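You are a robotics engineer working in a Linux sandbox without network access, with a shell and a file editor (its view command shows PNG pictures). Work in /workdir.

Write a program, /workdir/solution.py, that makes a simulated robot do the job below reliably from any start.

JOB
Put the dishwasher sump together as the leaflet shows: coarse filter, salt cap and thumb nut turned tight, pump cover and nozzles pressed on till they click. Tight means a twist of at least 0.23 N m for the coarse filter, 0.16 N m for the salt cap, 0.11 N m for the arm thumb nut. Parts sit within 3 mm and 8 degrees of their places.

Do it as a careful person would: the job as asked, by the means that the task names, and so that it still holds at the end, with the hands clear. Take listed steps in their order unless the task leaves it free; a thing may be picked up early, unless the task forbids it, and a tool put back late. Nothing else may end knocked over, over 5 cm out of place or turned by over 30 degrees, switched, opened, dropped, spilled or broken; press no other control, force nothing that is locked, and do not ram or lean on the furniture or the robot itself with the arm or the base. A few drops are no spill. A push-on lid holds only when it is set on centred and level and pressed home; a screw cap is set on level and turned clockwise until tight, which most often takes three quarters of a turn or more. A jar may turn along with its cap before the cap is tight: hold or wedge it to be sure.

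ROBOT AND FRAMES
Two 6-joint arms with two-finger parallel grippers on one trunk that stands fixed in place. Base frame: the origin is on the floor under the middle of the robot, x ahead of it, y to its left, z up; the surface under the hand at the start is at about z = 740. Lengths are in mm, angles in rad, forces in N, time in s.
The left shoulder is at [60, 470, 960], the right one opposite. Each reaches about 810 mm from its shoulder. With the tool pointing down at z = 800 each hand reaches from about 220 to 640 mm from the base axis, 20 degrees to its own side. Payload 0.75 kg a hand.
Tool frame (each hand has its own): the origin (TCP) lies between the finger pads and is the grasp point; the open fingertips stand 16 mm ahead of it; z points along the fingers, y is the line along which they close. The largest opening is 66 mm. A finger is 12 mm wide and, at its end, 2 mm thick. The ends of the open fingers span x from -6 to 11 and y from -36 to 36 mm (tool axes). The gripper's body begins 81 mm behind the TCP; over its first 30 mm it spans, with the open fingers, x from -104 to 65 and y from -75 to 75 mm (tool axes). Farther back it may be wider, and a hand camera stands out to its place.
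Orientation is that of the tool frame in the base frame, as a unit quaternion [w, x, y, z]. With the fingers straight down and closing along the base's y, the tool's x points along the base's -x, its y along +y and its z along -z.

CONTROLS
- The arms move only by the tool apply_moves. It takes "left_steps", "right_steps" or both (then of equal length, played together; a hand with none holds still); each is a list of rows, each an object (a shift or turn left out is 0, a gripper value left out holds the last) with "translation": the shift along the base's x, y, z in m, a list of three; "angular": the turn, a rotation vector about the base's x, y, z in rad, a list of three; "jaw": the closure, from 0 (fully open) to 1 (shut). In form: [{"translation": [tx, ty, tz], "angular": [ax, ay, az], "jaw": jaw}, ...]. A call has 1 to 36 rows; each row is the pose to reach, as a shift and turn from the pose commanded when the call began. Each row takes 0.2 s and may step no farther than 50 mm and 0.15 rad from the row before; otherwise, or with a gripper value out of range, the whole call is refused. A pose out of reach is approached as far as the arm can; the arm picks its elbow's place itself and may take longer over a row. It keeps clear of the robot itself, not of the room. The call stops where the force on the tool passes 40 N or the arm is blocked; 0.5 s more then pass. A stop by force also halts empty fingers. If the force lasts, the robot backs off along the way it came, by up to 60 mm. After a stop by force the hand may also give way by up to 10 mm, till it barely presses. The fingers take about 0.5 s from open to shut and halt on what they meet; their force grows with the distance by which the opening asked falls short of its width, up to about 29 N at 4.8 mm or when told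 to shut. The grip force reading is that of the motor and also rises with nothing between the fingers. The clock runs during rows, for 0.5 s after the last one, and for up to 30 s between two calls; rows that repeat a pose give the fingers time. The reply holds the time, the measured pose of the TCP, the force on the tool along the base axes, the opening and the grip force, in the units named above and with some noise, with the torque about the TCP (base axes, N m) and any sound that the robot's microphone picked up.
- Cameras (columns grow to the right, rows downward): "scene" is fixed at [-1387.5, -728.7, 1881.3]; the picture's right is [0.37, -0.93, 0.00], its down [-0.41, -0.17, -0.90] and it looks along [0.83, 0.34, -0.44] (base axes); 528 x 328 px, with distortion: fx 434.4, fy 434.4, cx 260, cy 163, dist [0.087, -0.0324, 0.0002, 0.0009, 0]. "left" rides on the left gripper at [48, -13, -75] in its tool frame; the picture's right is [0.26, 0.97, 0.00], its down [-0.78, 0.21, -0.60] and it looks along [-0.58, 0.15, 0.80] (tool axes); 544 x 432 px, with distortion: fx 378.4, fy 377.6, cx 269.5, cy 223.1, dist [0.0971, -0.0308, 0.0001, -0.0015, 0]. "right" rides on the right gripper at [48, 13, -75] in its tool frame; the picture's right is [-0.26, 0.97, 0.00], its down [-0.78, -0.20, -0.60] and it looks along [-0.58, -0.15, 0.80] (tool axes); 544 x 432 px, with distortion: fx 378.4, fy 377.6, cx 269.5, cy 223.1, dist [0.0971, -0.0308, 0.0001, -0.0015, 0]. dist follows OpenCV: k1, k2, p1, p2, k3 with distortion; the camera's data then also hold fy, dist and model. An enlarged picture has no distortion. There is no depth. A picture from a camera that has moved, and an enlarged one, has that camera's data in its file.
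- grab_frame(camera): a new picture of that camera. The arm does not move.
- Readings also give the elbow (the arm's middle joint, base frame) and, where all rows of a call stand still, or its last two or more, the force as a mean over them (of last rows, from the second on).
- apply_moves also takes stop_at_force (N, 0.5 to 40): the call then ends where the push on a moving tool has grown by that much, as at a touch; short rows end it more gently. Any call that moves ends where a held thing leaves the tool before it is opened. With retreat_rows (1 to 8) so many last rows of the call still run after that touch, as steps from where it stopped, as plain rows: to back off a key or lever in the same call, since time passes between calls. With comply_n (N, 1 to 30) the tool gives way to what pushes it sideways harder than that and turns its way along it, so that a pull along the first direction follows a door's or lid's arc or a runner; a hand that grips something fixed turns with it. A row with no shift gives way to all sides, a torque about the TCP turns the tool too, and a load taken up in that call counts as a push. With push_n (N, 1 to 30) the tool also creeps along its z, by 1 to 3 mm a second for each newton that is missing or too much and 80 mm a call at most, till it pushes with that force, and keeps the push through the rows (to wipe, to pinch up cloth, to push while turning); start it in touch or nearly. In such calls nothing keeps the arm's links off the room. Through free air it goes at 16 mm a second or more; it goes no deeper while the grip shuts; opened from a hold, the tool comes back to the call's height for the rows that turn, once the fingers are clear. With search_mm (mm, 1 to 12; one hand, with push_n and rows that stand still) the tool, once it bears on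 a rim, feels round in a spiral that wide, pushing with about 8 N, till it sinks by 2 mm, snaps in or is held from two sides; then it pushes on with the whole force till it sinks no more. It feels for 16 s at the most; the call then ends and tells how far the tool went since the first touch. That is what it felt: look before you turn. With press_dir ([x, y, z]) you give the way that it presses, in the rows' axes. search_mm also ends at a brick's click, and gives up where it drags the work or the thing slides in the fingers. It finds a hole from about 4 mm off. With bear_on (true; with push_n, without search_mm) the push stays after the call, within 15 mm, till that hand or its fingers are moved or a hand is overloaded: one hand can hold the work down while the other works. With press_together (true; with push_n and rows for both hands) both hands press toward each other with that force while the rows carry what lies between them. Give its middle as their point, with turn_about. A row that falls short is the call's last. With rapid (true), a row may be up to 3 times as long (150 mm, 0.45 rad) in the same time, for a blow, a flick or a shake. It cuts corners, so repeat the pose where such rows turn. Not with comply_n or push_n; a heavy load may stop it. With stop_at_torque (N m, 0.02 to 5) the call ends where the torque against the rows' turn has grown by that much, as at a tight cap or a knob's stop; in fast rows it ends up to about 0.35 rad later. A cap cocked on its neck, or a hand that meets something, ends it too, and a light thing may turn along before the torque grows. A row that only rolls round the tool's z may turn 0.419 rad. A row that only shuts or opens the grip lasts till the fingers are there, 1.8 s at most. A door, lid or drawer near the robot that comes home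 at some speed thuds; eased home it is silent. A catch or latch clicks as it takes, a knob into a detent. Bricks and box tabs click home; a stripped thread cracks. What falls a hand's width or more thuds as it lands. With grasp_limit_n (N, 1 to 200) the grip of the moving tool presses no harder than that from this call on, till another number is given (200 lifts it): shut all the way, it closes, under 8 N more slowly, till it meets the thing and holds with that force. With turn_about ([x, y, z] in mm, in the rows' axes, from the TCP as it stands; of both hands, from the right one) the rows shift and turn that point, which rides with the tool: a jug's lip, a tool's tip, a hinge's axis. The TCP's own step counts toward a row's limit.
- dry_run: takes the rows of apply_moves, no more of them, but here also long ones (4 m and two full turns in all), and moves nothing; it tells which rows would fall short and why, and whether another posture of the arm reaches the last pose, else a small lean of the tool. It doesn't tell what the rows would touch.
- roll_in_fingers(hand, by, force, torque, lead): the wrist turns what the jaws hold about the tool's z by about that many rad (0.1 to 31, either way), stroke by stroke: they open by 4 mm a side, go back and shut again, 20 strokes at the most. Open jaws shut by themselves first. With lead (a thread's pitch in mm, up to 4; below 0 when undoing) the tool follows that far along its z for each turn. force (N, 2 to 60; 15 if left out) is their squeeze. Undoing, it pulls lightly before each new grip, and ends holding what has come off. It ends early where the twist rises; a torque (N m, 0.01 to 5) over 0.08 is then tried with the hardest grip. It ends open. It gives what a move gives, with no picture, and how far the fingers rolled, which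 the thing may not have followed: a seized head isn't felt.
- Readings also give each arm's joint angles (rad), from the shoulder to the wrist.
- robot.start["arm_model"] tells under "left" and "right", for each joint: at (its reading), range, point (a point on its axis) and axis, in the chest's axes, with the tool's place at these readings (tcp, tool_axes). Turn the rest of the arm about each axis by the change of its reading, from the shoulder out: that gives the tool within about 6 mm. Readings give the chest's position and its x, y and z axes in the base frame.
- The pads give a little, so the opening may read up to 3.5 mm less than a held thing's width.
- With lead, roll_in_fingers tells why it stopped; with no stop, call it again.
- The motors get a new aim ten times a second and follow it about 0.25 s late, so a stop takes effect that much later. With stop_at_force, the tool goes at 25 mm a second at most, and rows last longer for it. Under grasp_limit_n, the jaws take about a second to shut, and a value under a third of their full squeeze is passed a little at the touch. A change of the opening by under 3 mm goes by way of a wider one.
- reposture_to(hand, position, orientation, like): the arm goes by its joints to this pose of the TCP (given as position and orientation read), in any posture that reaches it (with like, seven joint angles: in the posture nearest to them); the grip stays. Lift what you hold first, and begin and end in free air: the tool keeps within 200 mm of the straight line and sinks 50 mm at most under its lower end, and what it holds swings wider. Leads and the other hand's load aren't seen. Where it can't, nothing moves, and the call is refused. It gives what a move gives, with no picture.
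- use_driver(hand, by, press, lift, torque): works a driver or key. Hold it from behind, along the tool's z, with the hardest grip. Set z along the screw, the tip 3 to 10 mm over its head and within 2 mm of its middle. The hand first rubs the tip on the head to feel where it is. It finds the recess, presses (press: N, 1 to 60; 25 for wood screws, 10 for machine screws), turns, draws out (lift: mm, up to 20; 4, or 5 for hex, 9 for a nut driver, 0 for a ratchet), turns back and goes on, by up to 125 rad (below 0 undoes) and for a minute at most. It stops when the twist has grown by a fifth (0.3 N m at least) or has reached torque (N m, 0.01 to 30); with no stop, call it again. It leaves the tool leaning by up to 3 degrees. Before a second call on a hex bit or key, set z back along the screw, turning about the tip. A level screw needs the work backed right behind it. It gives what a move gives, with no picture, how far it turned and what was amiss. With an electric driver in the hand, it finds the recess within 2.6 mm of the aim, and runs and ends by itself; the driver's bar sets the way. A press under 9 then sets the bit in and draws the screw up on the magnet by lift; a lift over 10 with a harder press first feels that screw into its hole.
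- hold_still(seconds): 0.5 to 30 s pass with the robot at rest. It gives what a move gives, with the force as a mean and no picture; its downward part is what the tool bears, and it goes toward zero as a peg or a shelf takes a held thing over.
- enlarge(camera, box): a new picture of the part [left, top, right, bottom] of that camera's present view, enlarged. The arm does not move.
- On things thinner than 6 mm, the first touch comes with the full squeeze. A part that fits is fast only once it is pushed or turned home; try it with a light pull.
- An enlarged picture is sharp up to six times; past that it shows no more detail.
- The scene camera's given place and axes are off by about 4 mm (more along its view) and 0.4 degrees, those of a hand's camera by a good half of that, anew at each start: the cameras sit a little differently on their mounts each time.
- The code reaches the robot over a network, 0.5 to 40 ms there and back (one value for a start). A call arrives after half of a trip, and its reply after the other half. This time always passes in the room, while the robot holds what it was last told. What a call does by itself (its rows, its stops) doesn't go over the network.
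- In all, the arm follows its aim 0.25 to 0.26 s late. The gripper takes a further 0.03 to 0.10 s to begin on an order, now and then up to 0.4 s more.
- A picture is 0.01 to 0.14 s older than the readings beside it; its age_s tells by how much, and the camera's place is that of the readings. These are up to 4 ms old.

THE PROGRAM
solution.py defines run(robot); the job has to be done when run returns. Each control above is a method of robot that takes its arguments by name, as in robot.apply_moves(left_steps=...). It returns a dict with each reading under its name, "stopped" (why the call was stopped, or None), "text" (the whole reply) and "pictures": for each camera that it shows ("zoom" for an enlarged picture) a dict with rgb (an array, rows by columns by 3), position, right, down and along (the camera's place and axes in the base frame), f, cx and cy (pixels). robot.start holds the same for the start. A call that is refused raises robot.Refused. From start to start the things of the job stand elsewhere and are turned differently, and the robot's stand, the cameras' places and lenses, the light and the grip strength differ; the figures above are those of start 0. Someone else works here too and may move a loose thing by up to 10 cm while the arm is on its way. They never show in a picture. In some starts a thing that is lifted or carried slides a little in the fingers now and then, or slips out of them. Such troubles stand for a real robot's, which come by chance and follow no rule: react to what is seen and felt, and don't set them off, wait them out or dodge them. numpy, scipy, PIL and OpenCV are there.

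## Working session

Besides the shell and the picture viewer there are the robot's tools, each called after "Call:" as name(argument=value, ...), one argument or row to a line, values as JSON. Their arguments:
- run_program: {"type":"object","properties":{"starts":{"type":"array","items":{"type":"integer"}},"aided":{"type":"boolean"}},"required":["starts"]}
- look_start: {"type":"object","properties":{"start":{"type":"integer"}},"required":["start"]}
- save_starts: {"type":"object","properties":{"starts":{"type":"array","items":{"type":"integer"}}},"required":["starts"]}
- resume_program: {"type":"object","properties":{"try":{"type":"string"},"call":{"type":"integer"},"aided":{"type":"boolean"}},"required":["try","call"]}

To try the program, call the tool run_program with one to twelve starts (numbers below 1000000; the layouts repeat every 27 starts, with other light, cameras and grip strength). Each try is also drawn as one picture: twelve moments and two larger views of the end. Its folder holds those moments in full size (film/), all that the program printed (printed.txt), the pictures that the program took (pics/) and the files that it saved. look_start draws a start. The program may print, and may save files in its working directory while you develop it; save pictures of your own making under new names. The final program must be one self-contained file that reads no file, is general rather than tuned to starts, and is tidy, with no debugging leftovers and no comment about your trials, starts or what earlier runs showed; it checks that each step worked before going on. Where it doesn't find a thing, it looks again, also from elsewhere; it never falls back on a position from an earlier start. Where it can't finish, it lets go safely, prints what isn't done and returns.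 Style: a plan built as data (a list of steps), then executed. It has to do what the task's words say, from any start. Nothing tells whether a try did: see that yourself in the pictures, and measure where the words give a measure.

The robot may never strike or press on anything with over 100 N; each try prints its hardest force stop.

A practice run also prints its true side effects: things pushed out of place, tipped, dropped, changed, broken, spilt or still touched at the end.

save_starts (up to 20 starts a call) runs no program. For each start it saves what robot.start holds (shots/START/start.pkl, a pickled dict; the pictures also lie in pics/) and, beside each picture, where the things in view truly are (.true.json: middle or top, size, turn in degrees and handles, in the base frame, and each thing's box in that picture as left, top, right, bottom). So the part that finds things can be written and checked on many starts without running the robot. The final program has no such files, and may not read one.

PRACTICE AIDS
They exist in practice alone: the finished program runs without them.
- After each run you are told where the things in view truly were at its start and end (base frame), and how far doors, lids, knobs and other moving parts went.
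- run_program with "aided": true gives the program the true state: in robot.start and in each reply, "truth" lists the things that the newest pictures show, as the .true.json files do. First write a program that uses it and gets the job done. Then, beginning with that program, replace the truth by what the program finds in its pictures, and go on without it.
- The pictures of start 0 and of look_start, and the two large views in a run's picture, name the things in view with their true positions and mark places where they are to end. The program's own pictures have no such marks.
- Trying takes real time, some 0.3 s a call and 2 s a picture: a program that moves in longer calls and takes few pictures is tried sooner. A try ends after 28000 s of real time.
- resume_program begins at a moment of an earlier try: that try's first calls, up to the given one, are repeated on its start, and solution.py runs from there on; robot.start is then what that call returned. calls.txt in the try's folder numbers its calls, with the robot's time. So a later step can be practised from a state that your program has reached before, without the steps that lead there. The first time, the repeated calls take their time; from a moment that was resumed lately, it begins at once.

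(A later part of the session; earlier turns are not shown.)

```bash
cd /workdir && cat src/a_geom.py src/b_view.py src/c_arm.py
```

```text
import itertools
import math
from contextlib import contextmanager
from dataclasses import dataclass, replace
from functools import cache, cached_property

import cv2
import numpy as np
from scipy.ndimage import maximum_filter
from scipy.spatial import ConvexHull
from scipy.spatial.transform import Rotation

# ---------------------------------------------------------------- poses (4 x 4, mm)

UP = np.array([0.0, 0.0, 1.0])


def turn(vector):
    return cv2.Rodrigues(np.asarray(vector, float))[0]


def turn_of(matrix):
    return Rotation.from_matrix(matrix[:3, :3]).as_rotvec()


def pose(position=(0, 0, 0), axes=None, yaw=0.0):
    result = np.eye(4)
    result[:3, :3] = turn(UP * yaw) if axes is None else axes
    result[:3, 3] = position
    return result


def inverse(frame):
    return pose(-frame[:3, :3].T @ frame[:3, 3], frame[:3, :3].T)


def carry(frame, points):
    return np.asarray(points, float) @ frame[:3, :3].T + frame[:3, 3]


def nudge(twist):
    """The pose of a shift (first three values) and a turn (last three)."""
    return pose(twist[:3], turn(twist[3:]))


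def twist_of(frame):
    return np.r_[frame[:3, 3], turn_of(frame)]


def shifted(frame, shift):
    return pose(frame[:3, 3] + shift, frame[:3, :3])


def yaw_of(frame):
    return math.atan2(frame[1, 0], frame[0, 0])


def wrap(angle, period=2 * math.pi):
    return (angle + period / 2) % period - period / 2


def unit(vectors):
    return vectors / np.maximum(np.linalg.norm(vectors, axis=-1, keepdims=True), 1e-9)


def heading(angle):
    return np.array([math.cos(angle), math.sin(angle), 0.0])


# ---------------------------------------------------------------- shapes

class Shape:
    """A solid made of turned profiles and convex blocks. It can be ray-cast and lists its edges."""

    def __init__(self):
        self.bands, self.band_colours = np.zeros((0, 6)), np.zeros((0, 3))
        self.circles, self.lines, self.blocks = [], [], []

    def lathe(self, profile, colour, at=(0, 0)):
        """Add a profile of (radius, height[, shade of the band up to here]) turned about the upright axis."""
        for before, here in zip(profile, profile[1:]):
            level = abs(here[0] - before[0]) / math.hypot(here[0] - before[0], here[1] - before[1])
            shade = here[2] if len(here) > 2 else 0.78 + 0.22 * level
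            self.bands = np.vstack([self.bands, [*at, *before[:2], *here[:2]]])
            self.band_colours = np.vstack([self.band_colours, np.array(colour) * shade])
        self.circles += [(*at, *point[:2]) for point in profile if point[0] > 0]
        return self

    def block(self, corners, colour, holes=()):
        """Add the convex hull of these corners, less upright round holes (x, y, radius)."""
        hull = ConvexHull(corners)
        for face, neighbours in enumerate(hull.neighbors):
            for k, other in enumerate(neighbours):
                if other > face and hull.equations[face, :3] @ hull.equations[other, :3] < 0.9999:
                    self.lines.append(hull.points[np.sort(np.delete(hull.simplices[face], k))])
        planes = np.unique(hull.equations.round(6), axis=0)
        self.blocks.append((planes, np.outer(0.78 + 0.22 * planes[:, 2], colour), holes))
        return self

    def prism(self, outline, low, high, colour, holes=()):
        return self.block([(x, y, z) for z in (low, high) for x, y in outline], colour, holes)

    def cast(self, origin, rays):
        """Where each ray first meets the solid (in ray lengths; inf if never), and the colour there."""
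        depth, colour = np.full(len(rays), np.inf), np.zeros((len(rays), 3))
        with np.errstate(all="ignore"):
            if len(self.bands):
                hits = self._band_hits(origin, rays)
                depth, colour = hits.min(0), self.band_colours[hits.argmin(0)]
            for planes, colours, holes in self.blocks:
                slope = planes[:, :3] @ rays.T
                cross = -(planes[:, :3] @ origin + planes[:, 3])[:, None] / slope
                entry = np.where(slope < 0, cross, -np.inf)
                hit = entry.max(0)
                good = (hit > 0) & (hit < np.where(slope > 0, cross, np.inf).min(0)) & (hit < depth)
                for x, y, radius in holes:
                    good &= np.hypot(origin[0] + hit * rays[:, 0] - x, origin[1] + hit * rays[:, 1] - y) > radius
                depth[good], colour[good] = hit[good], colours[entry.argmax(0)[good]]
        return depth, colour

    def _band_hits(self, origin, rays):
        x, y, r0, z0, r1, z1 = self.bands.T[:, :, None]
        dx, dy, dz = rays.T
        ox, oy, flat = origin[0] - x, origin[1] - y, (z0 == z1)[:, 0]
        hits = np.full((len(x), len(rays)), np.inf)
        t = (z0[flat] - origin[2]) / dz
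        radius = np.hypot(ox[flat] + t * dx, oy[flat] + t * dy)
        hits[flat] = np.where(((radius - r0[flat]) * (radius - r1[flat]) <= 0) & (t > 0), t, np.inf)
        ox, oy, r0, z0, r1, z1 = (value[~flat] for value in (ox, oy, r0, z0, r1, z1))
        flare = (r1 - r0) / (z1 - z0)
        base = r0 + flare * (origin[2] - z0)
        a = dx * dx + dy * dy - (flare * dz) ** 2
        b = ox * dx + oy * dy - base * flare * dz
        root = np.sqrt(b * b - a * (ox * ox + oy * oy - base * base))
        for t in ((root - b) / a, (-root - b) / a):
            z = origin[2] + t * dz
            hits[~flat] = np.minimum(hits[~flat], np.where(((z - z0) * (z - z1) <= 0) & (t > 0), t, np.inf))
        return hits

    def edges(self, eye, spacing):
        """Points and tangents along all creases and along the outlines seen from the eye."""
        lines, points, tangents = list(self.lines), [], []
        for x, y, r0, z0, r1, z1 in self.bands[self.bands[:, 3] != self.bands[:, 5]]:
            away = math.hypot(eye[0] - x, eye[1] - y)
            touch = r0 + (r1 - r0) / (z1 - z0) * (eye[2] - z0)
            if abs(touch) < away:
                for side in (-1, 1):
                    out = heading(math.atan2(eye[1] - y, eye[0] - x) + side * math.acos(touch / away))
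                    lines.append(np.array([(x, y, z0) + r0 * out, (x, y, z1) + r1 * out]))
        for start, end in lines:
            count = int(math.dist(start, end) / spacing + 0.613)
            points.append(start + np.outer((np.arange(count) + 0.5) / max(count, 1), end - start))
            tangents.append(np.tile(unit(end - start), (count, 1)))
        for x, y, radius, z in self.circles:
            angle = np.linspace(0, 2 * math.pi, int(2 * math.pi * radius / spacing) + 4, endpoint=False)
            out = np.c_[np.cos(angle), np.sin(angle), 0 * angle]
            points.append((x, y, z) + radius * out)
            tangents.append(np.cross(UP, out))
        return np.vstack(points), np.vstack(tangents)

    @cached_property
    def skeleton(self):
        """Points along the creases."""
        return self.edges(np.array([0, 0, 1e4]), 5.0)[0]

    @cached_property
    def crests(self):
        """The level edges that stand out as seen from above: points, and the ways to their high side."""
        eye = np.array([0, 0, 2e4])
        points, tangents = self.edges(eye, 1.5)
        level = abs(tangents[:, 2]) < 0.1
        points = np.tile(points[level], (2, 1))
        ways = np.vstack([side * np.cross(UP, tangents[level]) for side in (-1, 1)])
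        over = eye[2] - self.cast(eye, unit(points + 0.3 * ways - eye))[0] - points[:, 2]
        keep = (abs(over) < 1.2) & (np.roll(over, len(over) // 2) < -2)
        return points[keep], ways[keep]

    @cached_property
    def middle(self):
        return (self.skeleton.min(0) + self.skeleton.max(0)) / 2

    @cached_property
    def radius(self):
        return np.linalg.norm(self.skeleton - self.middle, axis=1).max()

    @cached_property
    def relief(self):
        """Close points all over the top."""
        low, high = self.skeleton.min(0), self.skeleton.max(0)
        eye = np.array([0, 0, 2e4])
        rays = (np.mgrid[low[0]:high[0]:1.4, low[1]:high[1]:1.4, :1].reshape(3, -1).T - eye) / eye[2]
        depth = self.cast(eye, rays)[0]
        return eye + rays[np.isfinite(depth)] * depth[np.isfinite(depth), None]


def rounded(length, width, radius=0.0, at=(0, 0)):
    """The outline of a rectangle with round corners."""
    return [(at[0] + sx * (length / 2 - radius + radius * math.cos(angle)),
             at[1] + sy * (width / 2 - radius + radius * math.sin(angle)))
            for sx in (-1, 1) for sy in (-1, 1) for angle in np.linspace(0, math.pi / 2, 5 if radius else 1)]


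# ---------------------------------------------------------------- pictures and edge fitting

class Picture:
    """One picture with its lens. Points are in the camera's frame: x right, y down, z along."""

    def __init__(self, data):
        self.rgb = cv2.GaussianBlur(np.asarray(data["rgb"], np.float32), (0, 0), 0.7)
        self.size = np.array(self.rgb.shape[1::-1])
        self.focal = np.array([data["f"], data.get("fy", data["f"])], float)
        self.centre = np.array([data["cx"], data["cy"]], float) - 0.5
        self.lens = np.array(data.get("dist", np.zeros(5)), float)
        axes = np.array([data["right"], data["down"], data["along"]], float).T
        self.read = pose(data["position"], Rotation.from_matrix(axes).as_matrix())

    def project(self, points):
        depth = np.maximum(points[..., 2], 1.0)
        x, y = np.clip(points[..., 0] / depth, -1.3, 1.3), np.clip(points[..., 1] / depth, -1.3, 1.3)
        k1, k2, p1, p2, k3 = self.lens
        r2 = x * x + y * y
        gain = 1 + r2 * (k1 + r2 * (k2 + r2 * k3))
        bent = (x * gain + 2 * p1 * x * y + p2 * (r2 + 2 * x * x), y * gain + p1 * (r2 + 2 * y * y) + 2 * p2 * x * y)
        return np.stack(bent, -1) * self.focal + self.centre

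    def rays(self, pixels):
        flat = ((np.asarray(pixels, float) - self.centre) / self.focal).reshape(-1, 1, 2)
        flat = cv2.undistortPoints(flat, np.eye(3), self.lens)[:, 0]
        return np.c_[flat, np.ones(len(flat))]

    def holds(self, pixels, margin=3):
        return ((pixels > margin) & (pixels < self.size - 1 - margin)).all(-1)

    def sample(self, pixels, image=None):
        grid = np.asarray(pixels, np.float32).reshape(len(pixels), -1, 2)
        image = self.rgb if image is None else image
        values = cv2.remap(image, grid, None, cv2.INTER_LINEAR, borderMode=cv2.BORDER_REPLICATE)
        return values.reshape(np.shape(pixels)[:-1] + image.shape[2:])


def cast_all(things, rays):
    """Depth, colour and index of what each ray meets first among (shape, pose in the camera) pairs."""
    depth, colour, index = np.full(len(rays), np.inf), np.zeros((len(rays), 3)), np.full(len(rays), -1)
    for k, (shape, frame) in enumerate(things):
        hit, paint = shape.cast(inverse(frame)[:3, 3], rays @ frame[:3, :3])
        nearer = hit < depth
        depth[nearer], colour[nearer], index[nearer] = hit[nearer], paint[nearer], k
    return depth, colour, index


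@dataclass
class Fit:
    frame: np.ndarray       # the shape's pose in the camera
    weight: np.ndarray      # what the edges tell about its six twists (inverse covariance)
    pull: np.ndarray        # which way they would still move it (weight times twist)
    share: float            # the share of the expected edges that were found
    count: int              # how many were expected


class Outline:
    """The edges of a shape that a picture should show, each with the change of colour across it."""

    def __init__(self, picture, shape, frame, others=(), spacing=4.0, clear=2.0):
        self.picture, self.frame = picture, frame
        self.step = spacing * np.linalg.norm(frame[:3, 3]) / picture.focal[0]
        points, tangents = shape.edges(inverse(frame)[:3, 3], self.step)
        seen = carry(frame, points)
        self.index = np.flatnonzero(picture.holds(picture.project(seen)) & (seen[:, 2] > 20))
        points, tangents, seen = points[self.index], tangents[self.index], seen[self.index]
        along = unit(picture.project(carry(frame, points + 0.1 * tangents)) - picture.project(seen))
        self.points, self.normals = points, along[:, ::-1] * (-1, 1)
        self.change, self.known = np.zeros((len(points), 3)), np.zeros(len(points), bool)
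        if not len(points):
            return
        rays = seen / seen[:, 2:]
        aside = np.c_[self.normals / picture.focal, np.zeros(len(rays))]
        things = [(shape, frame), *others]
        depth, colour, index = (value.reshape(3, len(rays), *value.shape[1:]) for value in
                                cast_all(things, np.vstack([rays, rays - 0.4 * aside, rays + 0.4 * aside])))
        self.change, self.known = colour[2] - colour[1], (index[1:] >= 0).all(0)
        keep = (depth[0] > seen[:, 2] - 0.6) & (index[1:] == 0).any(0)
        keep &= ~self.known | (np.linalg.norm(self.change, axis=1) > 18)
        if others:
            wide = cast_all(others, np.vstack([rays - clear * aside, rays + clear * aside]))[0].reshape(2, -1)
            keep &= wide.min(0) > seen[:, 2] - 0.6
        self.select(keep)

    def select(self, keep):
        for name in ("points", "normals", "change", "known", "index"):
            setattr(self, name, getattr(self, name)[keep])
        return self

    def pixels(self, frame=None):
        return self.picture.project(carry(self.frame if frame is None else frame, self.points))

    def slopes(self):
        """How far each edge moves across itself (pixels) for each of the shape's six twists."""
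        base, steps = self.pixels(), np.diag([0.01] * 3 + [1e-4] * 3)
        return np.stack([((self.pixels(self.frame @ nudge(step)) - base) * self.normals).sum(1) / step.sum()
                         for step in steps], 1)

    def strength(self, gradient):
        """How well these colour gradients (edges x places x 3) suit each edge."""
        signed = (gradient * unit(self.change)[:, None]).sum(2)
        return np.where(self.known[:, None], signed, np.linalg.norm(gradient, axis=2))

    def crossings(self, reach):
        """The strength of the edges found across each expected one, and how far off they lie."""
        offsets = np.arange(-reach - 2, reach + 3.0)
        along = self.normals[:, ::-1] * (-1, 1)
        grid = self.pixels()[:, None] + self.normals[:, None] * offsets[:, None]
        profile = sum(self.picture.sample(grid + k * along[:, None]) for k in (-1.5, 0, 1.5)) / 3
        strength = self.strength((profile[:, 2:] - profile[:, :-2]) / 2)
        before, here, after = strength[:, :-2], strength[:, 1:-1], strength[:, 2:]
        peak = (here > before) & (here >= after) & (here > 2.0)
        fine = 0.5 * (before - after) / np.minimum(before - 2 * here + after, -1e-6)
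        return np.where(peak, here, 0.0), offsets[2:-2] + np.where(peak, fine, 0.0)

    def best_shift(self, reach):
        """The shift of the whole outline in the picture (pixels) that suits best."""
        image = cv2.GaussianBlur(self.picture.rgb, (0, 0), 1.0)
        steps = np.arange(-reach, reach + 1, max(1.5, reach / 18))
        shifts = np.stack(np.meshgrid(steps, steps), -1).reshape(-1, 2)
        grid = self.pixels()[:, None] + shifts
        across = 1.2 * self.normals[:, None]
        strength = self.strength(self.picture.sample(grid + across, image) - self.picture.sample(grid - across, image))
        return shifts[np.tanh(strength / 16).sum(0).argmax()]

    def adjust(self, reach, prior, stiffness):
        """Move the shape to the edges found within reach (pixels), held toward a prior pose by that stiffness."""
        slopes, (strength, offsets) = self.slopes(), self.crossings(reach)
        drift, twist, rows = twist_of(inverse(prior) @ self.frame), np.zeros(6), np.arange(len(slopes))
        for slack in np.geomspace(reach * 0.7, max(0.8, reach / 5), 6):
            merits = np.tanh(strength / 10) * np.exp(-0.5 * ((offsets - (slopes @ twist)[:, None]) / slack) ** 2)
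            found, merit = offsets[rows, merits.argmax(1)], merits.max(1)
            weight, pull = slopes.T @ (slopes * merit[:, None]), slopes.T @ (merit * found)
            twist = np.linalg.solve(weight + stiffness, pull - stiffness @ drift)
        share = np.mean((np.abs(found - slopes @ twist) < 1.2 + self.picture.focal[0] / 2000) & (merit > 0.12))
        return Fit(self.frame @ nudge(twist), weight, pull - weight @ twist, float(share), len(found))


def fit_from(picture, shape, frame, prior, stiffness, blur, others):
    """Fit a shape's edges, beginning at a pose that may be off by the blur (pixels)."""
    fit = Fit(prior, np.zeros((6, 6)), np.zeros(6), 0.0, 0)
    for stage, reach in enumerate((14, 8, 5, 3)[int(blur < 9) + int(blur < 2):]):
        outline = Outline(picture, shape, frame, others)
        if stage == 0 and blur > 3.5 and len(outline.points) >= 8:
            slopes, across = outline.slopes(), outline.normals @ outline.best_shift(min(3 * blur, 90))
            frame = frame @ nudge(np.linalg.solve(slopes.T @ slopes + stiffness, slopes.T @ across))
            outline = Outline(picture, shape, frame, others)
        if len(outline.points) < 8:
            break
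        fit = outline.adjust(reach, prior, stiffness)
        frame = fit.frame
    return fit


def fit_shape(picture, shape, prior, doubt, others=()):
    """Fit a shape's edges to a picture, given its expected pose and the covariance of its six twists."""
    best, outline = Fit(prior, np.zeros((6, 6)), np.zeros(6), 0.0, 0), Outline(picture, shape, prior, others)
    if len(outline.points) < 8:
        return best
    root = np.linalg.cholesky(doubt)
    moves = outline.slopes() @ root
    blur = np.quantile(np.linalg.norm(moves, axis=1), 0.8)
    bends = moves - outline.normals @ np.linalg.lstsq(outline.normals, moves, rcond=None)[0]
    _, sizes, modes = np.linalg.svd(bends / math.sqrt(len(bends)), full_matrices=False)
    starts = [(prior, min(blur, 3))] + [(prior, blur)] * int(blur > 3)
    starts += [(prior @ nudge(way * root @ mode), blur) for mode in modes[sizes > 1.5] for way in (-1.5, 1.5)]
    for frame, reach in starts:
        fit = fit_from(picture, shape, frame, prior, np.linalg.inv(doubt), reach, others)
        if fit.count and (not best.count or fit.share > best.share + 0.05 + 4 / fit.count):
            best = fit
        if best.share > 0.8:
            break
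    return best

# ---------------------------------------------------------------- the arm's geometry

class Arm:
    """Six joints from the shoulder out, counted alike for both sides."""

    LINKS = ((0, 0, 0), (0, 0, 0), (59.55, 0, 300), (0, 0, 200), (0, 0, 100), (0, 0, 104.7))
    AXES = (2, 1, 1, 2, 1, 2)
    FINGERS = 95.0
    LOW = np.array([-2.9, -1.75, 0.48, -2.9, 0.2, -2.98])
    HIGH = np.array([2.9, 1.205, 2.9, 2.9, 2.1, 2.98])

    def __init__(self, side, start):
        self.side = side
        self.signs = np.array([-1, 1, 1, -1, 1, -1]) if side == "left" else np.ones(6)
        self.shoulder = np.round(np.add(start["chest position"], start["arm_model"][side]["point"][1]))

    def frames(self, joints):
        frame, frames = pose(self.shoulder), []
        for link, axis, angle in zip(self.LINKS, self.AXES, joints):
            frame = frame @ pose(link, turn(np.eye(3)[axis] * angle))
            frames.append(frame)
        return frames + [frame @ pose((0, 0, self.FINGERS))]

    def tool(self, joints):
        return self.frames(joints)[-1]

    def slopes(self, joints):
        """The shift of the TCP and the turn of the tool (base axes) for each joint."""
        frames = self.frames(joints)
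        axes = np.array([frame[:3, axis] for frame, axis in zip(frames, self.AXES)])
        levers = frames[-1][:3, 3] - np.array([frame[:3, 3] for frame in frames[:6]])
        return np.c_[np.cross(axes, levers), axes].T

    def solve(self, tool):
        """The joints that put the tool there, elbow up; not numbers where it is out of reach."""
        x, y, z = tool[:3, 3] - (self.LINKS[5][2] + self.FINGERS) * tool[:3, 2] - self.shoulder
        upper, lower = math.hypot(*self.LINKS[2]), self.LINKS[3][2] + self.LINKS[4][2]
        crook = math.atan2(self.LINKS[2][0], self.LINKS[2][2])
        cosine = (x * x + y * y + z * z - upper ** 2 - lower ** 2) / (2 * upper * lower)
        if abs(cosine) > 1:
            return np.full(6, np.nan)
        bend, waist = math.acos(cosine), math.atan2(y, x)
        lean = math.atan2(math.hypot(x, y), z) - math.atan2(lower * math.sin(bend), upper + lower * cosine)
        wrist = (turn((0, 0, waist)) @ turn((0, lean + bend, 0))).T @ tool[:3, :3]
        return np.array([waist, lean - crook, bend + crook, math.atan2(wrist[1, 2], wrist[0, 2]),
                         math.acos(min(1.0, max(-1.0, wrist[2, 2]))), math.atan2(wrist[2, 1], -wrist[2, 0])])

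    def allows(self, joints):
        return bool((joints > self.LOW).all() and (joints < self.HIGH).all())

    def reading(self, reply):
        """The joints of a reply, made finer by its tool position."""
        joints = np.delete(reply[self.side + "_joint angles"], 2) * self.signs
        slopes = self.slopes(joints)[:3]
        miss = reply[self.side + "_position"] - self.tool(joints)[:3, 3]
        return joints + slopes.T @ np.linalg.solve(slopes @ slopes.T + 4e4 * np.eye(3), miss)
```

```bash
cd /workdir && cat src/d_parts.py src/e_world.py
```

```text
# ---------------------------------------------------------------- the things of the job (mm, from their feet)

DECK, GREY = 46.0, (160, 160, 160)
FILTER_NECK, SALT_NECK, PUMP_WELL, SPINDLE, PIN = (-68, -8), (86, -32), (10, -44), (10, 34), (-96, 44)
INNER_PEG, OUTER_PEG, BLADE = 60.0, 106.0, 12.0


def sump_shape():
    grey, holes = GREY, [(*FILTER_NECK, 23.2), (*SALT_NECK, 19.8)]
    shape = Shape().prism(rounded(240, 150, 10.2), 41.2, DECK, grey, holes)
    shape.prism(rounded(228.6, 138.8, 2), 3.6, 41.2, np.multiply(grey, 0.75), holes)
    shape.lathe([(26, DECK), (26, 56.5), (23.2, 56.5, 1.08), (23.2, 7, 0.55), (0, 7, 0.35)], grey, FILTER_NECK)
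    shape.lathe([(23.8, DECK), (23.8, 61.7), (19.8, 61.7, 1.08), (19.8, 35, 0.55), (0, 35, 0.4)], grey, SALT_NECK)
    shape.lathe([(21.5, DECK), (21.5, 55.8, 0.55), (19.3, 55.8, 0.72), (19.3, DECK + 0.1, 0.35),
                 (2, DECK + 0.1, 0.8), (2, 61.4, 0.7), (0, 61.4, 1.3)], grey, PUMP_WELL)
    shape.lathe([(17.9, DECK), (13.4, 55, 0.88), (13.4, 84, 0.88), (6.9, 84, 1), (6.9, 116.3, 0.85), (0, 116.3, 1.05)],
                grey, SPINDLE)
    shape.lathe([(2.7, DECK), (2.7, 56.8), (0, 56.8, 1.1)], grey, PIN)
    for y in (-60, 60):
        shape.prism(rounded(76, 4.4, 0, (-68, y)), DECK, 50.2, grey)
    return shape


def rest_shape():
    wood = (205, 160, 100)
    shape = Shape().prism(rounded(34, 66), 0, 3, np.multiply(wood, 0.85))
    for x in (-14.1, 14.1):
        shape.prism(rounded(5.8, 66, 0, (x, 0)), 3, 9, wood)
    return shape


def screen_shape():
    mesh, holes = (135, 135, 130), [(0, -8, 26.8), (-28, 44, 3.9)]
    shape = Shape().prism(rounded(84, 128, 8), 0, 2.2, mesh, holes)
    for x, y, radius in holes:
        shape.lathe([(radius, 2.2), (radius, 0)], mesh, (x, y))
    return shape.prism(rounded(32, 8, 0, (10, 42)), 2.2, 20, (70, 72, 75))


def spray_arm_shape():
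    grey = (165, 168, 170)
    shape = Shape().lathe([(18, 0), (18, 12.8), (7.4, 12.8, 1), (7.4, 0, 0.5)], grey)
    for side in (-1, 1):
        widths = ((12, 12.4), (45.2, 15.5), (116, 11.1), (121.5, 6.3))
        shape.prism([(side * x, edge * y) for x, y in widths for edge in (-1, 1)], 1.7, 10.65, grey)
        for peg in (INNER_PEG, OUTER_PEG):
            shape.lathe([(3.9, BLADE), (3.9, 18.4), (0, 18.4)], (85, 88, 95), (side * peg, 0))
    return shape


def round_shape(colour, *profile):
    return Shape().lathe(profile, colour)


def nozzle_shape(colour, height):
    return round_shape(colour, (8, 0), (8, height - 4, 0.75), (4.5, height, 0.9), (1.55, height, 1), (0, height, 0.25))


def finger_shape(opening):
    shape = Shape()
    for side in (-1, 1):
        tip = [(x, side * (opening / 2 + y), 15.65) for x in (-1.64, 8.39) for y in (0, 1.8)]
        root = [(x, side * (opening / 2 + y), -42) for x in (-21.7, 19.95) for y in (5.5, 27.1)]
        shape.block(tip + root, (45, 45, 45))
    return shape


def knuckle_shape(opening):
    shape, profile = Shape(), ((17, -36), (26, -46), (28, -56), (22, -72), (-30, -72), (-30, -45))
    for side in (-1, 1):
        shape.block([(x, side * (opening / 2 + y), z) for x, z in profile for y in (6, 27)], (45, 45, 45))
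    return shape


SHAPES = {
    "sump": sump_shape(),
    "seal rest": rest_shape(),
    "seal": round_shape((40, 40, 38), *[(28.4 + round(2 * math.sin(k * math.pi / 4), 6),
                                         2 - round(2 * math.cos(k * math.pi / 4), 6), 1) for k in range(9)]),
    "impeller": round_shape((215, 200, 155), (16.6, 0), (16.6, 2.2, 0.9), (6.3, 2.2, 0.9), (6.3, 26, 0.9),
                            (2.75, 26, 0.9), (2.75, 1, 0.4)),
    "flat screen": screen_shape(),
    "pump cover": round_shape((228, 226, 218), (25.4, 0), (25.4, 28.9, 0.82), (24, 30.3, 0.92), (8.5, 30.3, 1),
                              (8.5, 32, 0.9), (0, 32, 1)),
    "fine filter": round_shape((225, 225, 215), (22.8, 0), (22.8, 58, 0.9), (19.8, 58, 1), (19.8, 2, 0.6), (0, 2, 0.3)),
    "salt cap": round_shape((80, 165, 80), (28.2, 0), (28.2, 17.5, 0.7), (27, 19, 0.8), (0, 19, 1)),
    "bearing ring": round_shape((200, 60, 50), (13.8, 0), (13.8, 9, 0.7), (7.4, 9, 1), (7.4, 0, 0.5)),
    "coarse filter": round_shape((40, 135, 130), (18.5, 0), (18.5, 45.3, 0.6), (25.6, 45.3, 0.6), (25.6, 51.2, 0.8),
                                 (16, 51.2, 1), (16, 2, 0.5)).prism(rounded(44, 8), 51.2, 65, (40, 135, 130)),
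    "spray arm": spray_arm_shape(),
    "thumb nut": round_shape((95, 96, 98), (14.8, 0), (14.8, 15, 0.55), (13.1, 17, 0.7), (0, 17, 1)),
    "blue nozzle": nozzle_shape((55, 100, 190), 15),
    "orange nozzle": nozzle_shape((250, 140, 50), 19),
}

# ---------------------------------------------------------------- what is known, and how well (a Kalman filter)

def adjoint(frame):
    """Turns a twist given in a frame into the same twist in that frame's parent."""
    axes = frame[:3, :3]
    return np.block([[axes, np.cross(np.eye(3), frame[:3, 3]) @ axes], [np.zeros((3, 3)), axes]])


def covariance(spread, about):
    """The covariance of twists that spread so far along and round the axes of a frame."""
    return adjoint(about) @ np.diag(np.square(spread)) @ adjoint(about).T


class World:
    """The joint errors of both arms and the poses of all things, with their common covariance."""

    def __init__(self):
        self.members, self.doubt = [], np.zeros((0, 0))

    def admit(self, member, spread):
        """Take in a member with six unknowns, and tell where they stand among all."""
        self.members.append(member)
        self.doubt = np.pad(self.doubt, (0, 6))
        slots = slice(len(self.doubt) - 6, len(self.doubt))
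        self.loosen(slots, spread)
        return slots

    def loosen(self, slots, spread, about=np.eye(4)):
        self.doubt[slots, slots] += covariance(spread, about)

    def between(self, base, thing):
        """A thing's pose in another, and how its twist depends on the unknowns."""
        (here, here_slopes), (there, there_slopes) = base.locate(), thing.locate()
        frame = inverse(here) @ there
        return frame, there_slopes - adjoint(inverse(frame)) @ here_slopes

    def learn(self, base, thing, frame, weight, pull=np.zeros(6)):
        """Take in a measure of a thing's pose in another; the weight is its inverse covariance."""
        change = np.zeros(len(self.doubt))
        for _ in range(3):
            expected, slopes = self.between(base, thing)
            gain = self.doubt @ slopes.T @ np.linalg.inv(np.eye(6) + weight @ slopes @ self.doubt @ slopes.T)
            step = gain @ (weight @ (twist_of(inverse(expected) @ frame) + slopes @ change) + pull) - change
            for member in self.members:
                member.correct(step[member.slots])
            change += step
        self.doubt -= gain @ weight @ slopes @ self.doubt
        self.doubt = (self.doubt + self.doubt.T) / 2


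class Thing:
    """Something with a pose in its parent: the room (None), a hand or another thing."""

    def __init__(self, world, name, parent, frame, spread):
        self.world, self.name, self.parent, self.frame = world, name, parent, frame
        self.slots = world.admit(self, spread)

    @property
    def shape(self):
        return SHAPES[self.name]

    def locate(self):
        if self.parent is None:
            frame, slopes = self.frame, np.zeros((6, len(self.world.doubt)))
        else:
            frame, slopes = self.parent.locate()
            frame, slopes = frame @ self.frame, adjoint(inverse(self.frame)) @ slopes
        slopes[:, self.slots] += np.eye(6)
        return frame, slopes

    def pose(self):
        return self.frame if self.parent is None else self.parent.pose() @ self.frame

    def correct(self, twist):
        self.frame = self.frame @ nudge(twist)

    def loosen(self, spread, about=np.eye(4)):
        self.world.loosen(self.slots, spread, about)

    def hand_to(self, parent):
        """From now on it rides with another parent."""
        frame, slopes = self.world.between(parent, self)
        mapping = np.eye(len(self.world.doubt))
        mapping[self.slots] = slopes
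        self.parent, self.frame, self.world.doubt = parent, frame, mapping @ self.world.doubt @ mapping.T

    def put(self, parent, frame, spread, about=np.eye(4)):
        """Forget where it was: it is about here."""
        self.parent, self.frame = parent, frame
        self.world.doubt[self.slots], self.world.doubt[:, self.slots] = 0, 0
        self.loosen(spread, about)
```

```bash
cd /workdir && cat src/f_hand.py src/g_eyes.py src/h_room.py
```

```text
# ---------------------------------------------------------------- one hand: moving it past the joints' friction

DOWN = np.diag([-1.0, 1.0, -1.0])
FULL_OPENING = 66.0
ROLL = np.array([0, 0, 0, 0, 0, 1.0])
STILL, SINKING = np.zeros(6, int), np.array([0, 1, 0, 0, 0, 0])       # the ways that the joints go


def between_poses(start, end, share):
    axes = turn(share * turn_of(end[:3, :3] @ start[:3, :3].T)) @ start[:3, :3]
    return pose(start[:3, 3] + share * (end[:3, 3] - start[:3, 3]), axes)


class Hand:
    """Poses given to and by a hand are true ones; joints are as the motors read them."""

    STIFFNESS = np.array([135, 265, 227, 75, 70, 8.0]) * 1000       # N mm for a radian
    WIGGLE = 0.026

    def __init__(self, robot, world, side):
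        self.robot, self.world, self.side = robot, world, side
        self.arm = Arm(side, robot.start)
        self.errors = np.zeros(6)
        self.slots = world.admit(self, np.radians([1.2, 1.0, 1.0, 2.5, 2.0, 2.8]))
        model = robot.start["arm_model"][side]
        tool = pose(np.add(model["tcp"], robot.start["chest position"]),
                    Rotation.from_matrix(np.transpose(model["tool_axes"])).as_matrix())
        self.whole = Picture(robot.start["pictures"][side])
        self.mount = inverse(tool) @ self.whole.read
        self.camera = Thing(world, "camera", self, self.mount, [1.6, 1.6, 2.5, 0.004, 0.004, 0.004])
        self.trims, self.opening, self.clicked = np.zeros(3), FULL_OPENING, False
        self.held, self.clasp = None, 0.0
        self.note(robot.start)
        self.aim = self.joints
        self.reset()

    def locate(self):
        tool, slopes = self.pose(), np.zeros((6, len(self.world.doubt)))
        slopes[:, self.slots] = np.kron(np.eye(2), tool[:3, :3].T) @ self.arm.slopes(self.joints + self.errors)
        return tool, slopes

    def pose(self):
        return self.arm.tool(self.joints + self.errors)

    def correct(self, change):
        self.errors = self.errors + change

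    def solve(self, tool):
        return self.arm.solve(tool) - self.errors

    def reaches(self, tool):
        return self.arm.allows(self.solve(tool))

    def note(self, reply):
        self.reply, self.joints = reply, self.arm.reading(reply)
        self.width = reply[self.side + "_width"]
        self.force = np.array(reply[self.side + "_wrist_force"])
        self.torque = np.array(reply[self.side + "_ft_torque"])

    def reset(self):
        """Give the arm an absolute aim where it stands, so that its commanded pose is known."""
        self.aim = self.joints + self.lag(self.joints, STILL)
        tool = self.arm.tool(self.aim)
        orientation = np.roll(Rotation.from_matrix(tool[:3, :3]).as_quat(), 1)
        self.note(self.robot.reposture_to(hand=self.side, position=tool[:3, 3].tolist(), orientation=orientation.tolist()))

    def lag(self, joints, ways):
        """How far the aim has to lead each joint that goes up (1), down (-1) or stays (0)."""
        lever = np.linalg.norm(self.arm.frames(joints)[5][:2, 3] - self.arm.shoulder[:2]) / 1000
        middle = np.array([0, -0.1 - 2.65 * lever, -0.39, 0, 0, 0])
        half = np.array([0.14, 0.26 + 1.67 * lever, 0.39, 0.04, 0.1, 0])
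        return np.radians(middle + ways * half) + self.trims[ways[1]] * np.eye(6)[1]

    def play(self, aims, openings=None, **options):
        """Send these joint aims as rows, with more rows where they lie far apart. Tell why it stopped, if it did."""
        rows, last = [], self.aim
        for aim, opening in zip(aims, [self.opening] * len(aims) if openings is None else openings):
            steps = np.array([self.arm.slopes(joints) @ (aim - last) for joints in np.linspace(last, aim, 4)])
            count = int((np.linalg.norm(steps.reshape(4, 2, 3), axis=2) / (42, 0.115)).max()) + 1
            rows += [(last + (aim - last) * (k + 1) / count, opening) for k in range(count)]
            last = aim
        while rows:
            start, steps = self.arm.tool(self.aim), []
            while rows and len(steps) < 36 and (not steps or np.linalg.norm(steps[-1]["angular"]) < 2.2):
                self.aim, self.opening = rows.pop(0)
                tool = self.arm.tool(self.aim)
                steps.append({"translation": ((tool[:3, 3] - start[:3, 3]) / 1000).tolist(),
                              "angular": turn_of(tool[:3, :3] @ start[:3, :3].T).tolist(),
                              "jaw": float(np.clip(1 - self.opening / FULL_OPENING, 0, 1))})
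            self.note(self.robot.apply_moves(**{self.side + "_steps": steps}, **options))
            self.clicked |= "heard: snap" in self.reply["text"]
            stopped = self.reply["stopped"] or "out of reach" in self.reply["text"] and "out of reach"
            if stopped:
                self.reset()
                return stopped
        return None

    def lead(self, path, push=0.0, least=7e-4, ways=STILL):
        """The aims that take the joints along a path, with a push downward (N), and the ways they last go."""
        aims, mark = [], self.joints
        for joints in path:
            moved = abs(joints - mark) > least
            ways, mark = np.where(moved, np.sign(joints - mark), ways).astype(int), np.where(moved, joints, mark)
            if not aims:
                aims.append(self.joints + self.lag(self.joints, ways) + self.pushing(self.joints, push))
            aims.append(joints + self.lag(joints, ways) + self.pushing(joints, push))
        return aims, ways

    def pushing(self, joints, force):
        """How far the aim has to lead the joints for that push downward (N)."""
        return -force * self.arm.slopes(joints)[2] / self.STIFFNESS

    def wiggled(self, aims):
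        """The robot lets its joints' aims stray until the tool's turn is half a degree off; a roll clears that."""
        aims = [*aims, aims[-1]]
        return [aim + self.WIGGLE * ROLL * ((len(aims) - k + 1) % 2) for k, aim in enumerate(aims)]

    def follow(self, path, rest=1):
        """Go along a path of joints in free air, and learn from the miss in height how large the friction is."""
        aims, ways = self.lead(path)
        aims = self.wiggled(aims)
        stopped = self.play(aims + aims[-1:] * rest)
        if rest and not stopped:
            rise = self.arm.slopes(self.joints)[2]
            self.trims[ways[1]] += 0.3 * np.clip(rise @ (path[-1] - self.joints), -3, 3) / rise[1]
        return stopped

    def line(self, tool, step, start=None):
        start = self.pose() if start is None else start
        count = int(math.dist(start[:3, 3], tool[:3, 3]) / step) + 1
        return [self.solve(between_poses(start, tool, (k + 1) / count)) for k in range(count)]

    def glide(self, tool, step=12.0, rest=1):
        return self.follow(self.line(tool, step), rest)

    def steer(self, path, push=0.0, rest=1, **options):
        """Go along a path with the aim leading the joints as it does now, and a further push downward (N)."""
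        lead = self.aim - self.joints
        aims = self.wiggled([joints + lead + self.pushing(joints, push) for joints in path])
        return self.play(aims + aims[-1:] * rest, **options)

    def centred(self, joints, tool, point):
        """These joints, with the light wrist turned so that a point of the tool is over its place in a pose."""
        frame, slopes = self.arm.tool(joints + self.errors), self.arm.slopes(joints + self.errors)[:, 3:]
        shifts = slopes[:2] + np.cross(slopes[3:].T, frame[:3, :3] @ point).T[:2]
        wanted = np.r_[(carry(tool, point) - carry(frame, point))[:2], 20 * turn_of(tool[:3, :3] @ frame[:3, :3].T)]
        return joints + np.r_[0, 0, 0, np.linalg.lstsq(np.vstack([shifts, 20 * slopes[3:]]), wanted, rcond=None)[0]]

    def lower(self, tool, point, tolerance, tries):
        """Come down to a pose from just above, with a point of the tool kept over its place."""
        slack = (self.joints + self.lag(self.joints, SINKING) - self.aim)[1]
        if slack > 0.006:
            self.play([self.aim + (slack - 0.002) * SINKING] * 2)
        for _ in range(tries):
            miss = carry(tool, point) - carry(self.pose(), point)
            trace("lower", miss=miss)
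            drop = min(0.0, max(miss[2], 0.6 * miss[2] - 1.5))
            joints = self.solve(shifted(self.pose(), drop * UP))
            if miss[2] > -1 and np.linalg.norm(miss[:2]) < tolerance or not np.isfinite(joints).all():
                return
            joints = self.centred(joints, tool, point)
            if self.steer([(self.joints + joints) / 2, joints][int(drop > -5):]):
                return

    def enter(self, tool, point, rim, level):
        """Creep down by the shoulder alone, the wrist keeping a point over its place, past a rim to a level.
        Tell whether it got there."""
        due = carry(self.pose(), point)[2]
        while True:
            height = carry(self.pose(), point)[2]
            trace("enter", over=height - level, behind=height - due, force=self.force, miss=(carry(tool, point) - carry(self.pose(), point))[:2])
            if height <= level or height - due > (7 if height < rim + 2.5 else 14) or self.clicked:
                return height <= level or self.clicked
            step = -2.5 * SINKING / self.arm.slopes(self.joints)[2, 1]
            due -= 2.5
            if self.steer([self.centred(self.joints + step / 2, tool, point) + step / 2]):
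                return False

    def sink(self, point, floor, patience):
        """Go straight down till a point of the tool is as low as the floor, or trails its aim by the patience (mm)."""
        first, lead, asked = self.pose(), self.aim - self.joints, 0.0
        while True:
            height = carry(self.pose(), point)[2]
            behind = asked - (carry(first, point)[2] - height)
            trace("sink", over=height - floor, behind=behind, force=self.force, aside=(carry(self.pose(), point) - carry(first, point))[:2])
            if height <= floor or behind > patience or self.clicked:
                return
            asked += np.clip(height - floor - behind, 3.5, 14)
            aim = self.solve(shifted(first, -asked * UP)) + lead
            if not np.isfinite(aim).all() or self.play(self.wiggled([aim]) + [aim]):
                return

    def relax(self):
        """Stop pushing."""
        self.play([self.joints + self.lag(self.joints, STILL)] * 2)

    def hold(self, thing):
        """Count a thing as held from now on."""
        if thing.parent is not self:
            thing.hand_to(self)
        self.held, self.clasp, self.clicked = thing, self.width, False

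    def grip(self, opening, rows=3, **options):
        self.play([self.aim] * rows, [opening] * rows, **options)

    def look(self, box=None):
        """A new picture from this hand, whole or enlarged; it also tells where the joints are just now."""
        if box is None:
            picture = self.whole = Picture(self.robot.grab_frame(camera=self.side)["pictures"][self.side])
        else:
            picture = Picture(self.robot.enlarge(camera=self.side, box=box)["pictures"]["zoom"])
        self.joints = self.arm.solve(picture.read @ inverse(self.mount))
        return picture

# ---------------------------------------------------------------- measuring things in the hands' pictures

TABLE = 740.0
NUDGED = np.array([2.5, 2.5, 0, 0, 0, 0.03])                # how far a thing on the table may have moved unseen
SLID = np.array([1.5, 1.5, 1.5, 0.05, 0.05, 0.05])          # the same for one in the fingers, or just let go of
SPUN = np.array([0.2, 0.2, 0.1, 0.005, 0.005, 0.08])        # and for the spray arm on its spindle
EXACT = np.array([0.2, 0.2, 0.3, 0.003, 0.003, 0.02])


class Trouble(Exception):
    """Something did not work."""


class Lost(Trouble):
    """A thing is not where it was thought to be."""

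    def __init__(self, thing):
        super().__init__(f"the {thing.name} is not where it was")
        self.thing = thing


class Eyes:
    """Keeps the things seen so far and measures them anew."""

    def __init__(self, world):
        self.world, self.things = world, []
        self.table = Thing(world, "table", None, pose((0, 0, TABLE)), [0, 0, 0.5, 0, 0, 0])

    def named(self, name):
        return [thing for thing in self.things if thing.name == name]

    def forget(self, thing):
        self.things = [other for other in self.things if other is not thing]

    @staticmethod
    def fingers(hand):
        """The shapes of a hand's own fingers, with their poses in its camera."""
        return [(shape(hand.width), inverse(hand.camera.frame)) for shape in (finger_shape, knuckle_shape)]

    def scenery(self, hand, shape, frame, but=None):
        """The fingers and the things that may hide a shape or lie behind it, with their poses in the camera."""
        found, view = self.fingers(hand), inverse(hand.camera.pose())
        middle = carry(frame, shape.middle)
        for thing in self.things:
            there = view @ thing.pose()
            centres = np.array([middle, carry(there, thing.shape.middle)])
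            sizes = np.arcsin(np.minimum(np.array([shape.radius, thing.shape.radius]) / np.linalg.norm(centres, axis=1), 1))
            if thing is not but and math.acos(min(1.0, unit(centres[0]) @ unit(centres[1]))) < sizes.sum():
                found.append((thing.shape, there))
        return found

    @staticmethod
    def floor(picture, shape, frame):
        """The covariance of a fit's twists that no number of edges takes away, since the shapes are not exact."""
        middle = carry(frame, shape.middle)
        distance = np.linalg.norm(middle)
        blur = 0.04 + 0.2 * distance / picture.focal[0]
        way = frame[:3, :3].T @ middle / distance
        floor = np.diag(np.square([blur] * 3 + [2 * blur / shape.radius + 0.012 * (shape.radius < 70)] * 3))
        floor[:3, :3] += np.outer(way, way) * (2 * blur * distance / shape.radius) ** 2
        return adjoint(pose(shape.middle)) @ floor @ adjoint(pose(shape.middle)).T

    def measure(self, hand, picture, thing, slack=np.zeros(6)):
        """Fit a thing in a picture. It may have moved by the slack (six twists) since it was last known."""
        frame, slopes = self.world.between(hand.camera, thing)
        doubt = slopes @ self.world.doubt @ slopes.T + np.diag(np.square(slack)) + self.floor(picture, thing.shape, frame)
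        return fit_shape(picture, thing.shape, frame, doubt, self.scenery(hand, thing.shape, frame, thing))

    def accept(self, hand, picture, thing, fit, slack):
        """Take a fit in. The thing counts as moved where the fit is not to be explained otherwise."""
        soften = np.linalg.inv(np.eye(6) + fit.weight @ self.floor(picture, thing.shape, fit.frame))
        weight, pull = soften @ fit.weight, soften @ fit.pull
        expected, slopes = self.world.between(hand.camera, thing)
        doubt, urge = slopes @ self.world.doubt @ slopes.T, weight @ twist_of(inverse(expected) @ fit.frame) + pull
        still, moved = (urge @ spread @ np.linalg.solve(np.eye(6) + weight @ spread, urge)
                        for spread in (doubt, doubt + np.diag(np.square(slack))))
        thing.loosen(np.multiply(slack, 1 if moved - still > 10 else 0.03))
        self.world.learn(hand.camera, thing, fit.frame, weight, pull)
        return moved - still

    def sight(self, hand, picture, thing, slack=np.zeros(6), enough=0.42):
        """Measure a thing and take that in, if enough of its edges are there. Tell whether they are;
        None if too little of it is in view to tell."""
        fit = self.measure(hand, picture, thing, slack)
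        seen = fit.share >= enough and fit.count >= 12
        surprise = self.accept(hand, picture, thing, fit, slack) if seen else 0
        trace("sight", hand=hand, picture=picture, thing=thing, fit=fit, seen=seen, surprise=surprise)
        return seen or (None if fit.count < 40 else False)

    def sight_mount(self, hand, picture, base):
        """Measure what a part goes on, and what that sits on in turn."""
        mounted = base.parent is not self.table
        if mounted:
            self.sight(hand, picture, base.parent, NUDGED)
        if self.sight(hand, picture, base, SPUN if mounted else NUDGED) is False:
            raise Lost(base)

    def sight_spun(self, hand, picture, thing):
        """Measure a thing that may have spun anyhow on its seat."""
        start, options = thing.frame, []
        for yaw in np.radians(np.arange(-90, 90, 9)):
            thing.frame = start @ pose(yaw=yaw)
            options.append((self.measure(hand, picture, thing, SPUN).share - 0.02 * abs(yaw), thing.frame))
        thing.put(thing.parent, max(options, key=lambda option: option[0])[1], SPUN)
        return self.sight(hand, picture, thing, enough=0.5)

    def zoom(self, hand, thing, margin=1.5):
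        """An enlarged picture of a thing, or the whole view if its middle is not in it."""
        whole = hand.whole
        middle = carry(inverse(hand.camera.pose()) @ thing.pose(), thing.shape.middle)
        if middle[2] < 20 or not whole.holds(whole.project(middle)):
            return hand.look()
        half = np.clip(margin * thing.shape.radius * whole.focal[0] / middle[2], 45, whole.size[1] / 2) * whole.size / whole.size[1]
        centre = np.clip(whole.project(middle), half, whole.size - half)
        return hand.look([int(round(value)) for value in (*(centre - half), *(centre + half))])

    def sight_fingers(self, hand, picture):
        """The dark fingers against what lies behind them tell how the camera sits on its mount."""
        shape, knuckles = finger_shape(hand.width), knuckle_shape(hand.width)
        prior, slopes = self.world.between(hand.camera, hand)
        frame, stiffness = prior, np.linalg.inv(slopes @ self.world.doubt @ slopes.T)
        for reach in (22, 14, 8, 5, 3):
            outline = Outline(picture, shape, frame, [(knuckles, frame)])
            outline.select(~outline.known)
            inside = cast_all([(shape, frame)], picture.rays(outline.pixels() + outline.normals))[2] >= 0
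            outline.change, outline.known = np.where(inside[:, None], -1.0, 1.0) * np.ones(3), np.ones(len(inside), bool)
            fit = outline.adjust(reach, prior, stiffness)
            frame = fit.frame
        trace("fingers", hand=hand, picture=picture, fit=fit)
        if fit.share > 0.5:
            soften = np.linalg.inv(np.eye(6) + fit.weight @ np.diag(np.square([0.2, 0.15, 0.3, 0.003, 0.003, 0.003])))
            self.world.learn(hand.camera, hand, fit.frame, soften @ fit.weight, soften @ fit.pull)
        return fit.share > 0.5

# ---------------------------------------------------------------- where there is room for a hand

def box_points(xs, ys, zs, spacing=13.0):
    return np.array(list(itertools.product(*[np.linspace(low, high, int((high - low) / spacing) + 2)
                                             for low, high in (xs, ys, zs)])))


@cache
def hand_points(side, opening):
    """Points all over a hand (tool frame), and what share of a margin each needs."""
    points, aside = [], -13 if side == "left" else 13
    for share in (0, 0.06, 0.14, 0.25, 0.4, 0.6, 0.8, 1):
        for x, y, sign in itertools.product((-2.5 - 19.5 * share, 3.4, 9 + 12 * share), (5.5 * share, 2.3 + 25 * share), (-1, 1)):
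            points.append((x, sign * (opening / 2 + y), 16 - 58 * share))
    for sign in (-1, 1):
        points.extend(box_points((-28, 32), (opening / 2 + 3, opening / 2 + 28), (-62, -50), 16) * (1, sign, 1))
    points = np.vstack([points, box_points((-25, 25), (-75, 75), (-94, -81)),
                        box_points((30, 66), (aside - 20, aside + 20), (-95, -70), 19),
                        box_points((-104, -25), (-23, 23), (-125, -90), 18),
                        box_points((-35, 35), (-45, 45), (-190, -110), 31)])
    return points, np.clip(0.15 + (16 - points[:, 2]) / 90, 0, 1)


class Room:
    """A map of the heights over the table, grown by a number of margins."""

    CELL, CORNER, SIZE = 2.0, np.array([100.0, -640.0]), (420, 640)
    MARGINS = np.array([0.0, 2, 4, 6, 10, 14, 20])
    TRUNK = (203, 190)

    def __init__(self, fixed, solids):
        heights = fixed.copy()
        for shape, frame in solids:
            points = carry(frame, shape.relief)
            np.maximum.at(heights, self.cells(points), points[:, 2].astype(np.float32))
        self.grown = np.array([cv2.dilate(heights, self.disc(margin)) + margin / 2 for margin in self.MARGINS])

    @classmethod
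    def disc(cls, radius):
        steps = np.arange(-int(radius / cls.CELL), int(radius / cls.CELL) + 1) * cls.CELL
        return (np.hypot(steps, steps[:, None]) <= radius + 0.5).astype(np.uint8)

    @classmethod
    def cells(cls, points):
        index = np.round((points[..., :2] - cls.CORNER) / cls.CELL).astype(int)
        return index[..., 0].clip(0, cls.SIZE[0] - 1), index[..., 1].clip(0, cls.SIZE[1] - 1)

    def clearance(self, points, shares=1.0):
        """The margin (mm, up to 20) that all these points keep; below 0 where they are inside something."""
        over = points[:, 2] - self.grown[(slice(None), *self.cells(points))]
        margins = np.where(over[0] > 0, self.MARGINS[(over > 0).sum(0) - 1] + 1, np.maximum(over[0], -20))
        return min(20.0, np.where(margins > 0, margins / shares, margins).min())

    def hand_clearance(self, hand, joints, cloud, lift=0.0):
        """The margin of a hand's points and of its forearm, which must also keep off the trunk."""
        frames = hand.arm.frames(joints + hand.errors)
        bone = np.vstack([np.linspace(frames[2][:3, 3], frames[4][:3, 3], 11), frames[5][:3, 3]])
        if (abs(bone[:, :2]) < self.TRUNK).all(1).any():
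            return -20.0
        forearm = bone[:, None] + 42 * unit(np.array([(0, 0, -1.0), (1, 0, -0.6), (-1, 0, -0.6), (0, 1, -0.6), (0, -1, -0.6)]))
        return min(self.clearance(carry(frames[-1], cloud[0]) + lift * UP, cloud[1]), self.clearance(forearm.reshape(-1, 3)))
```

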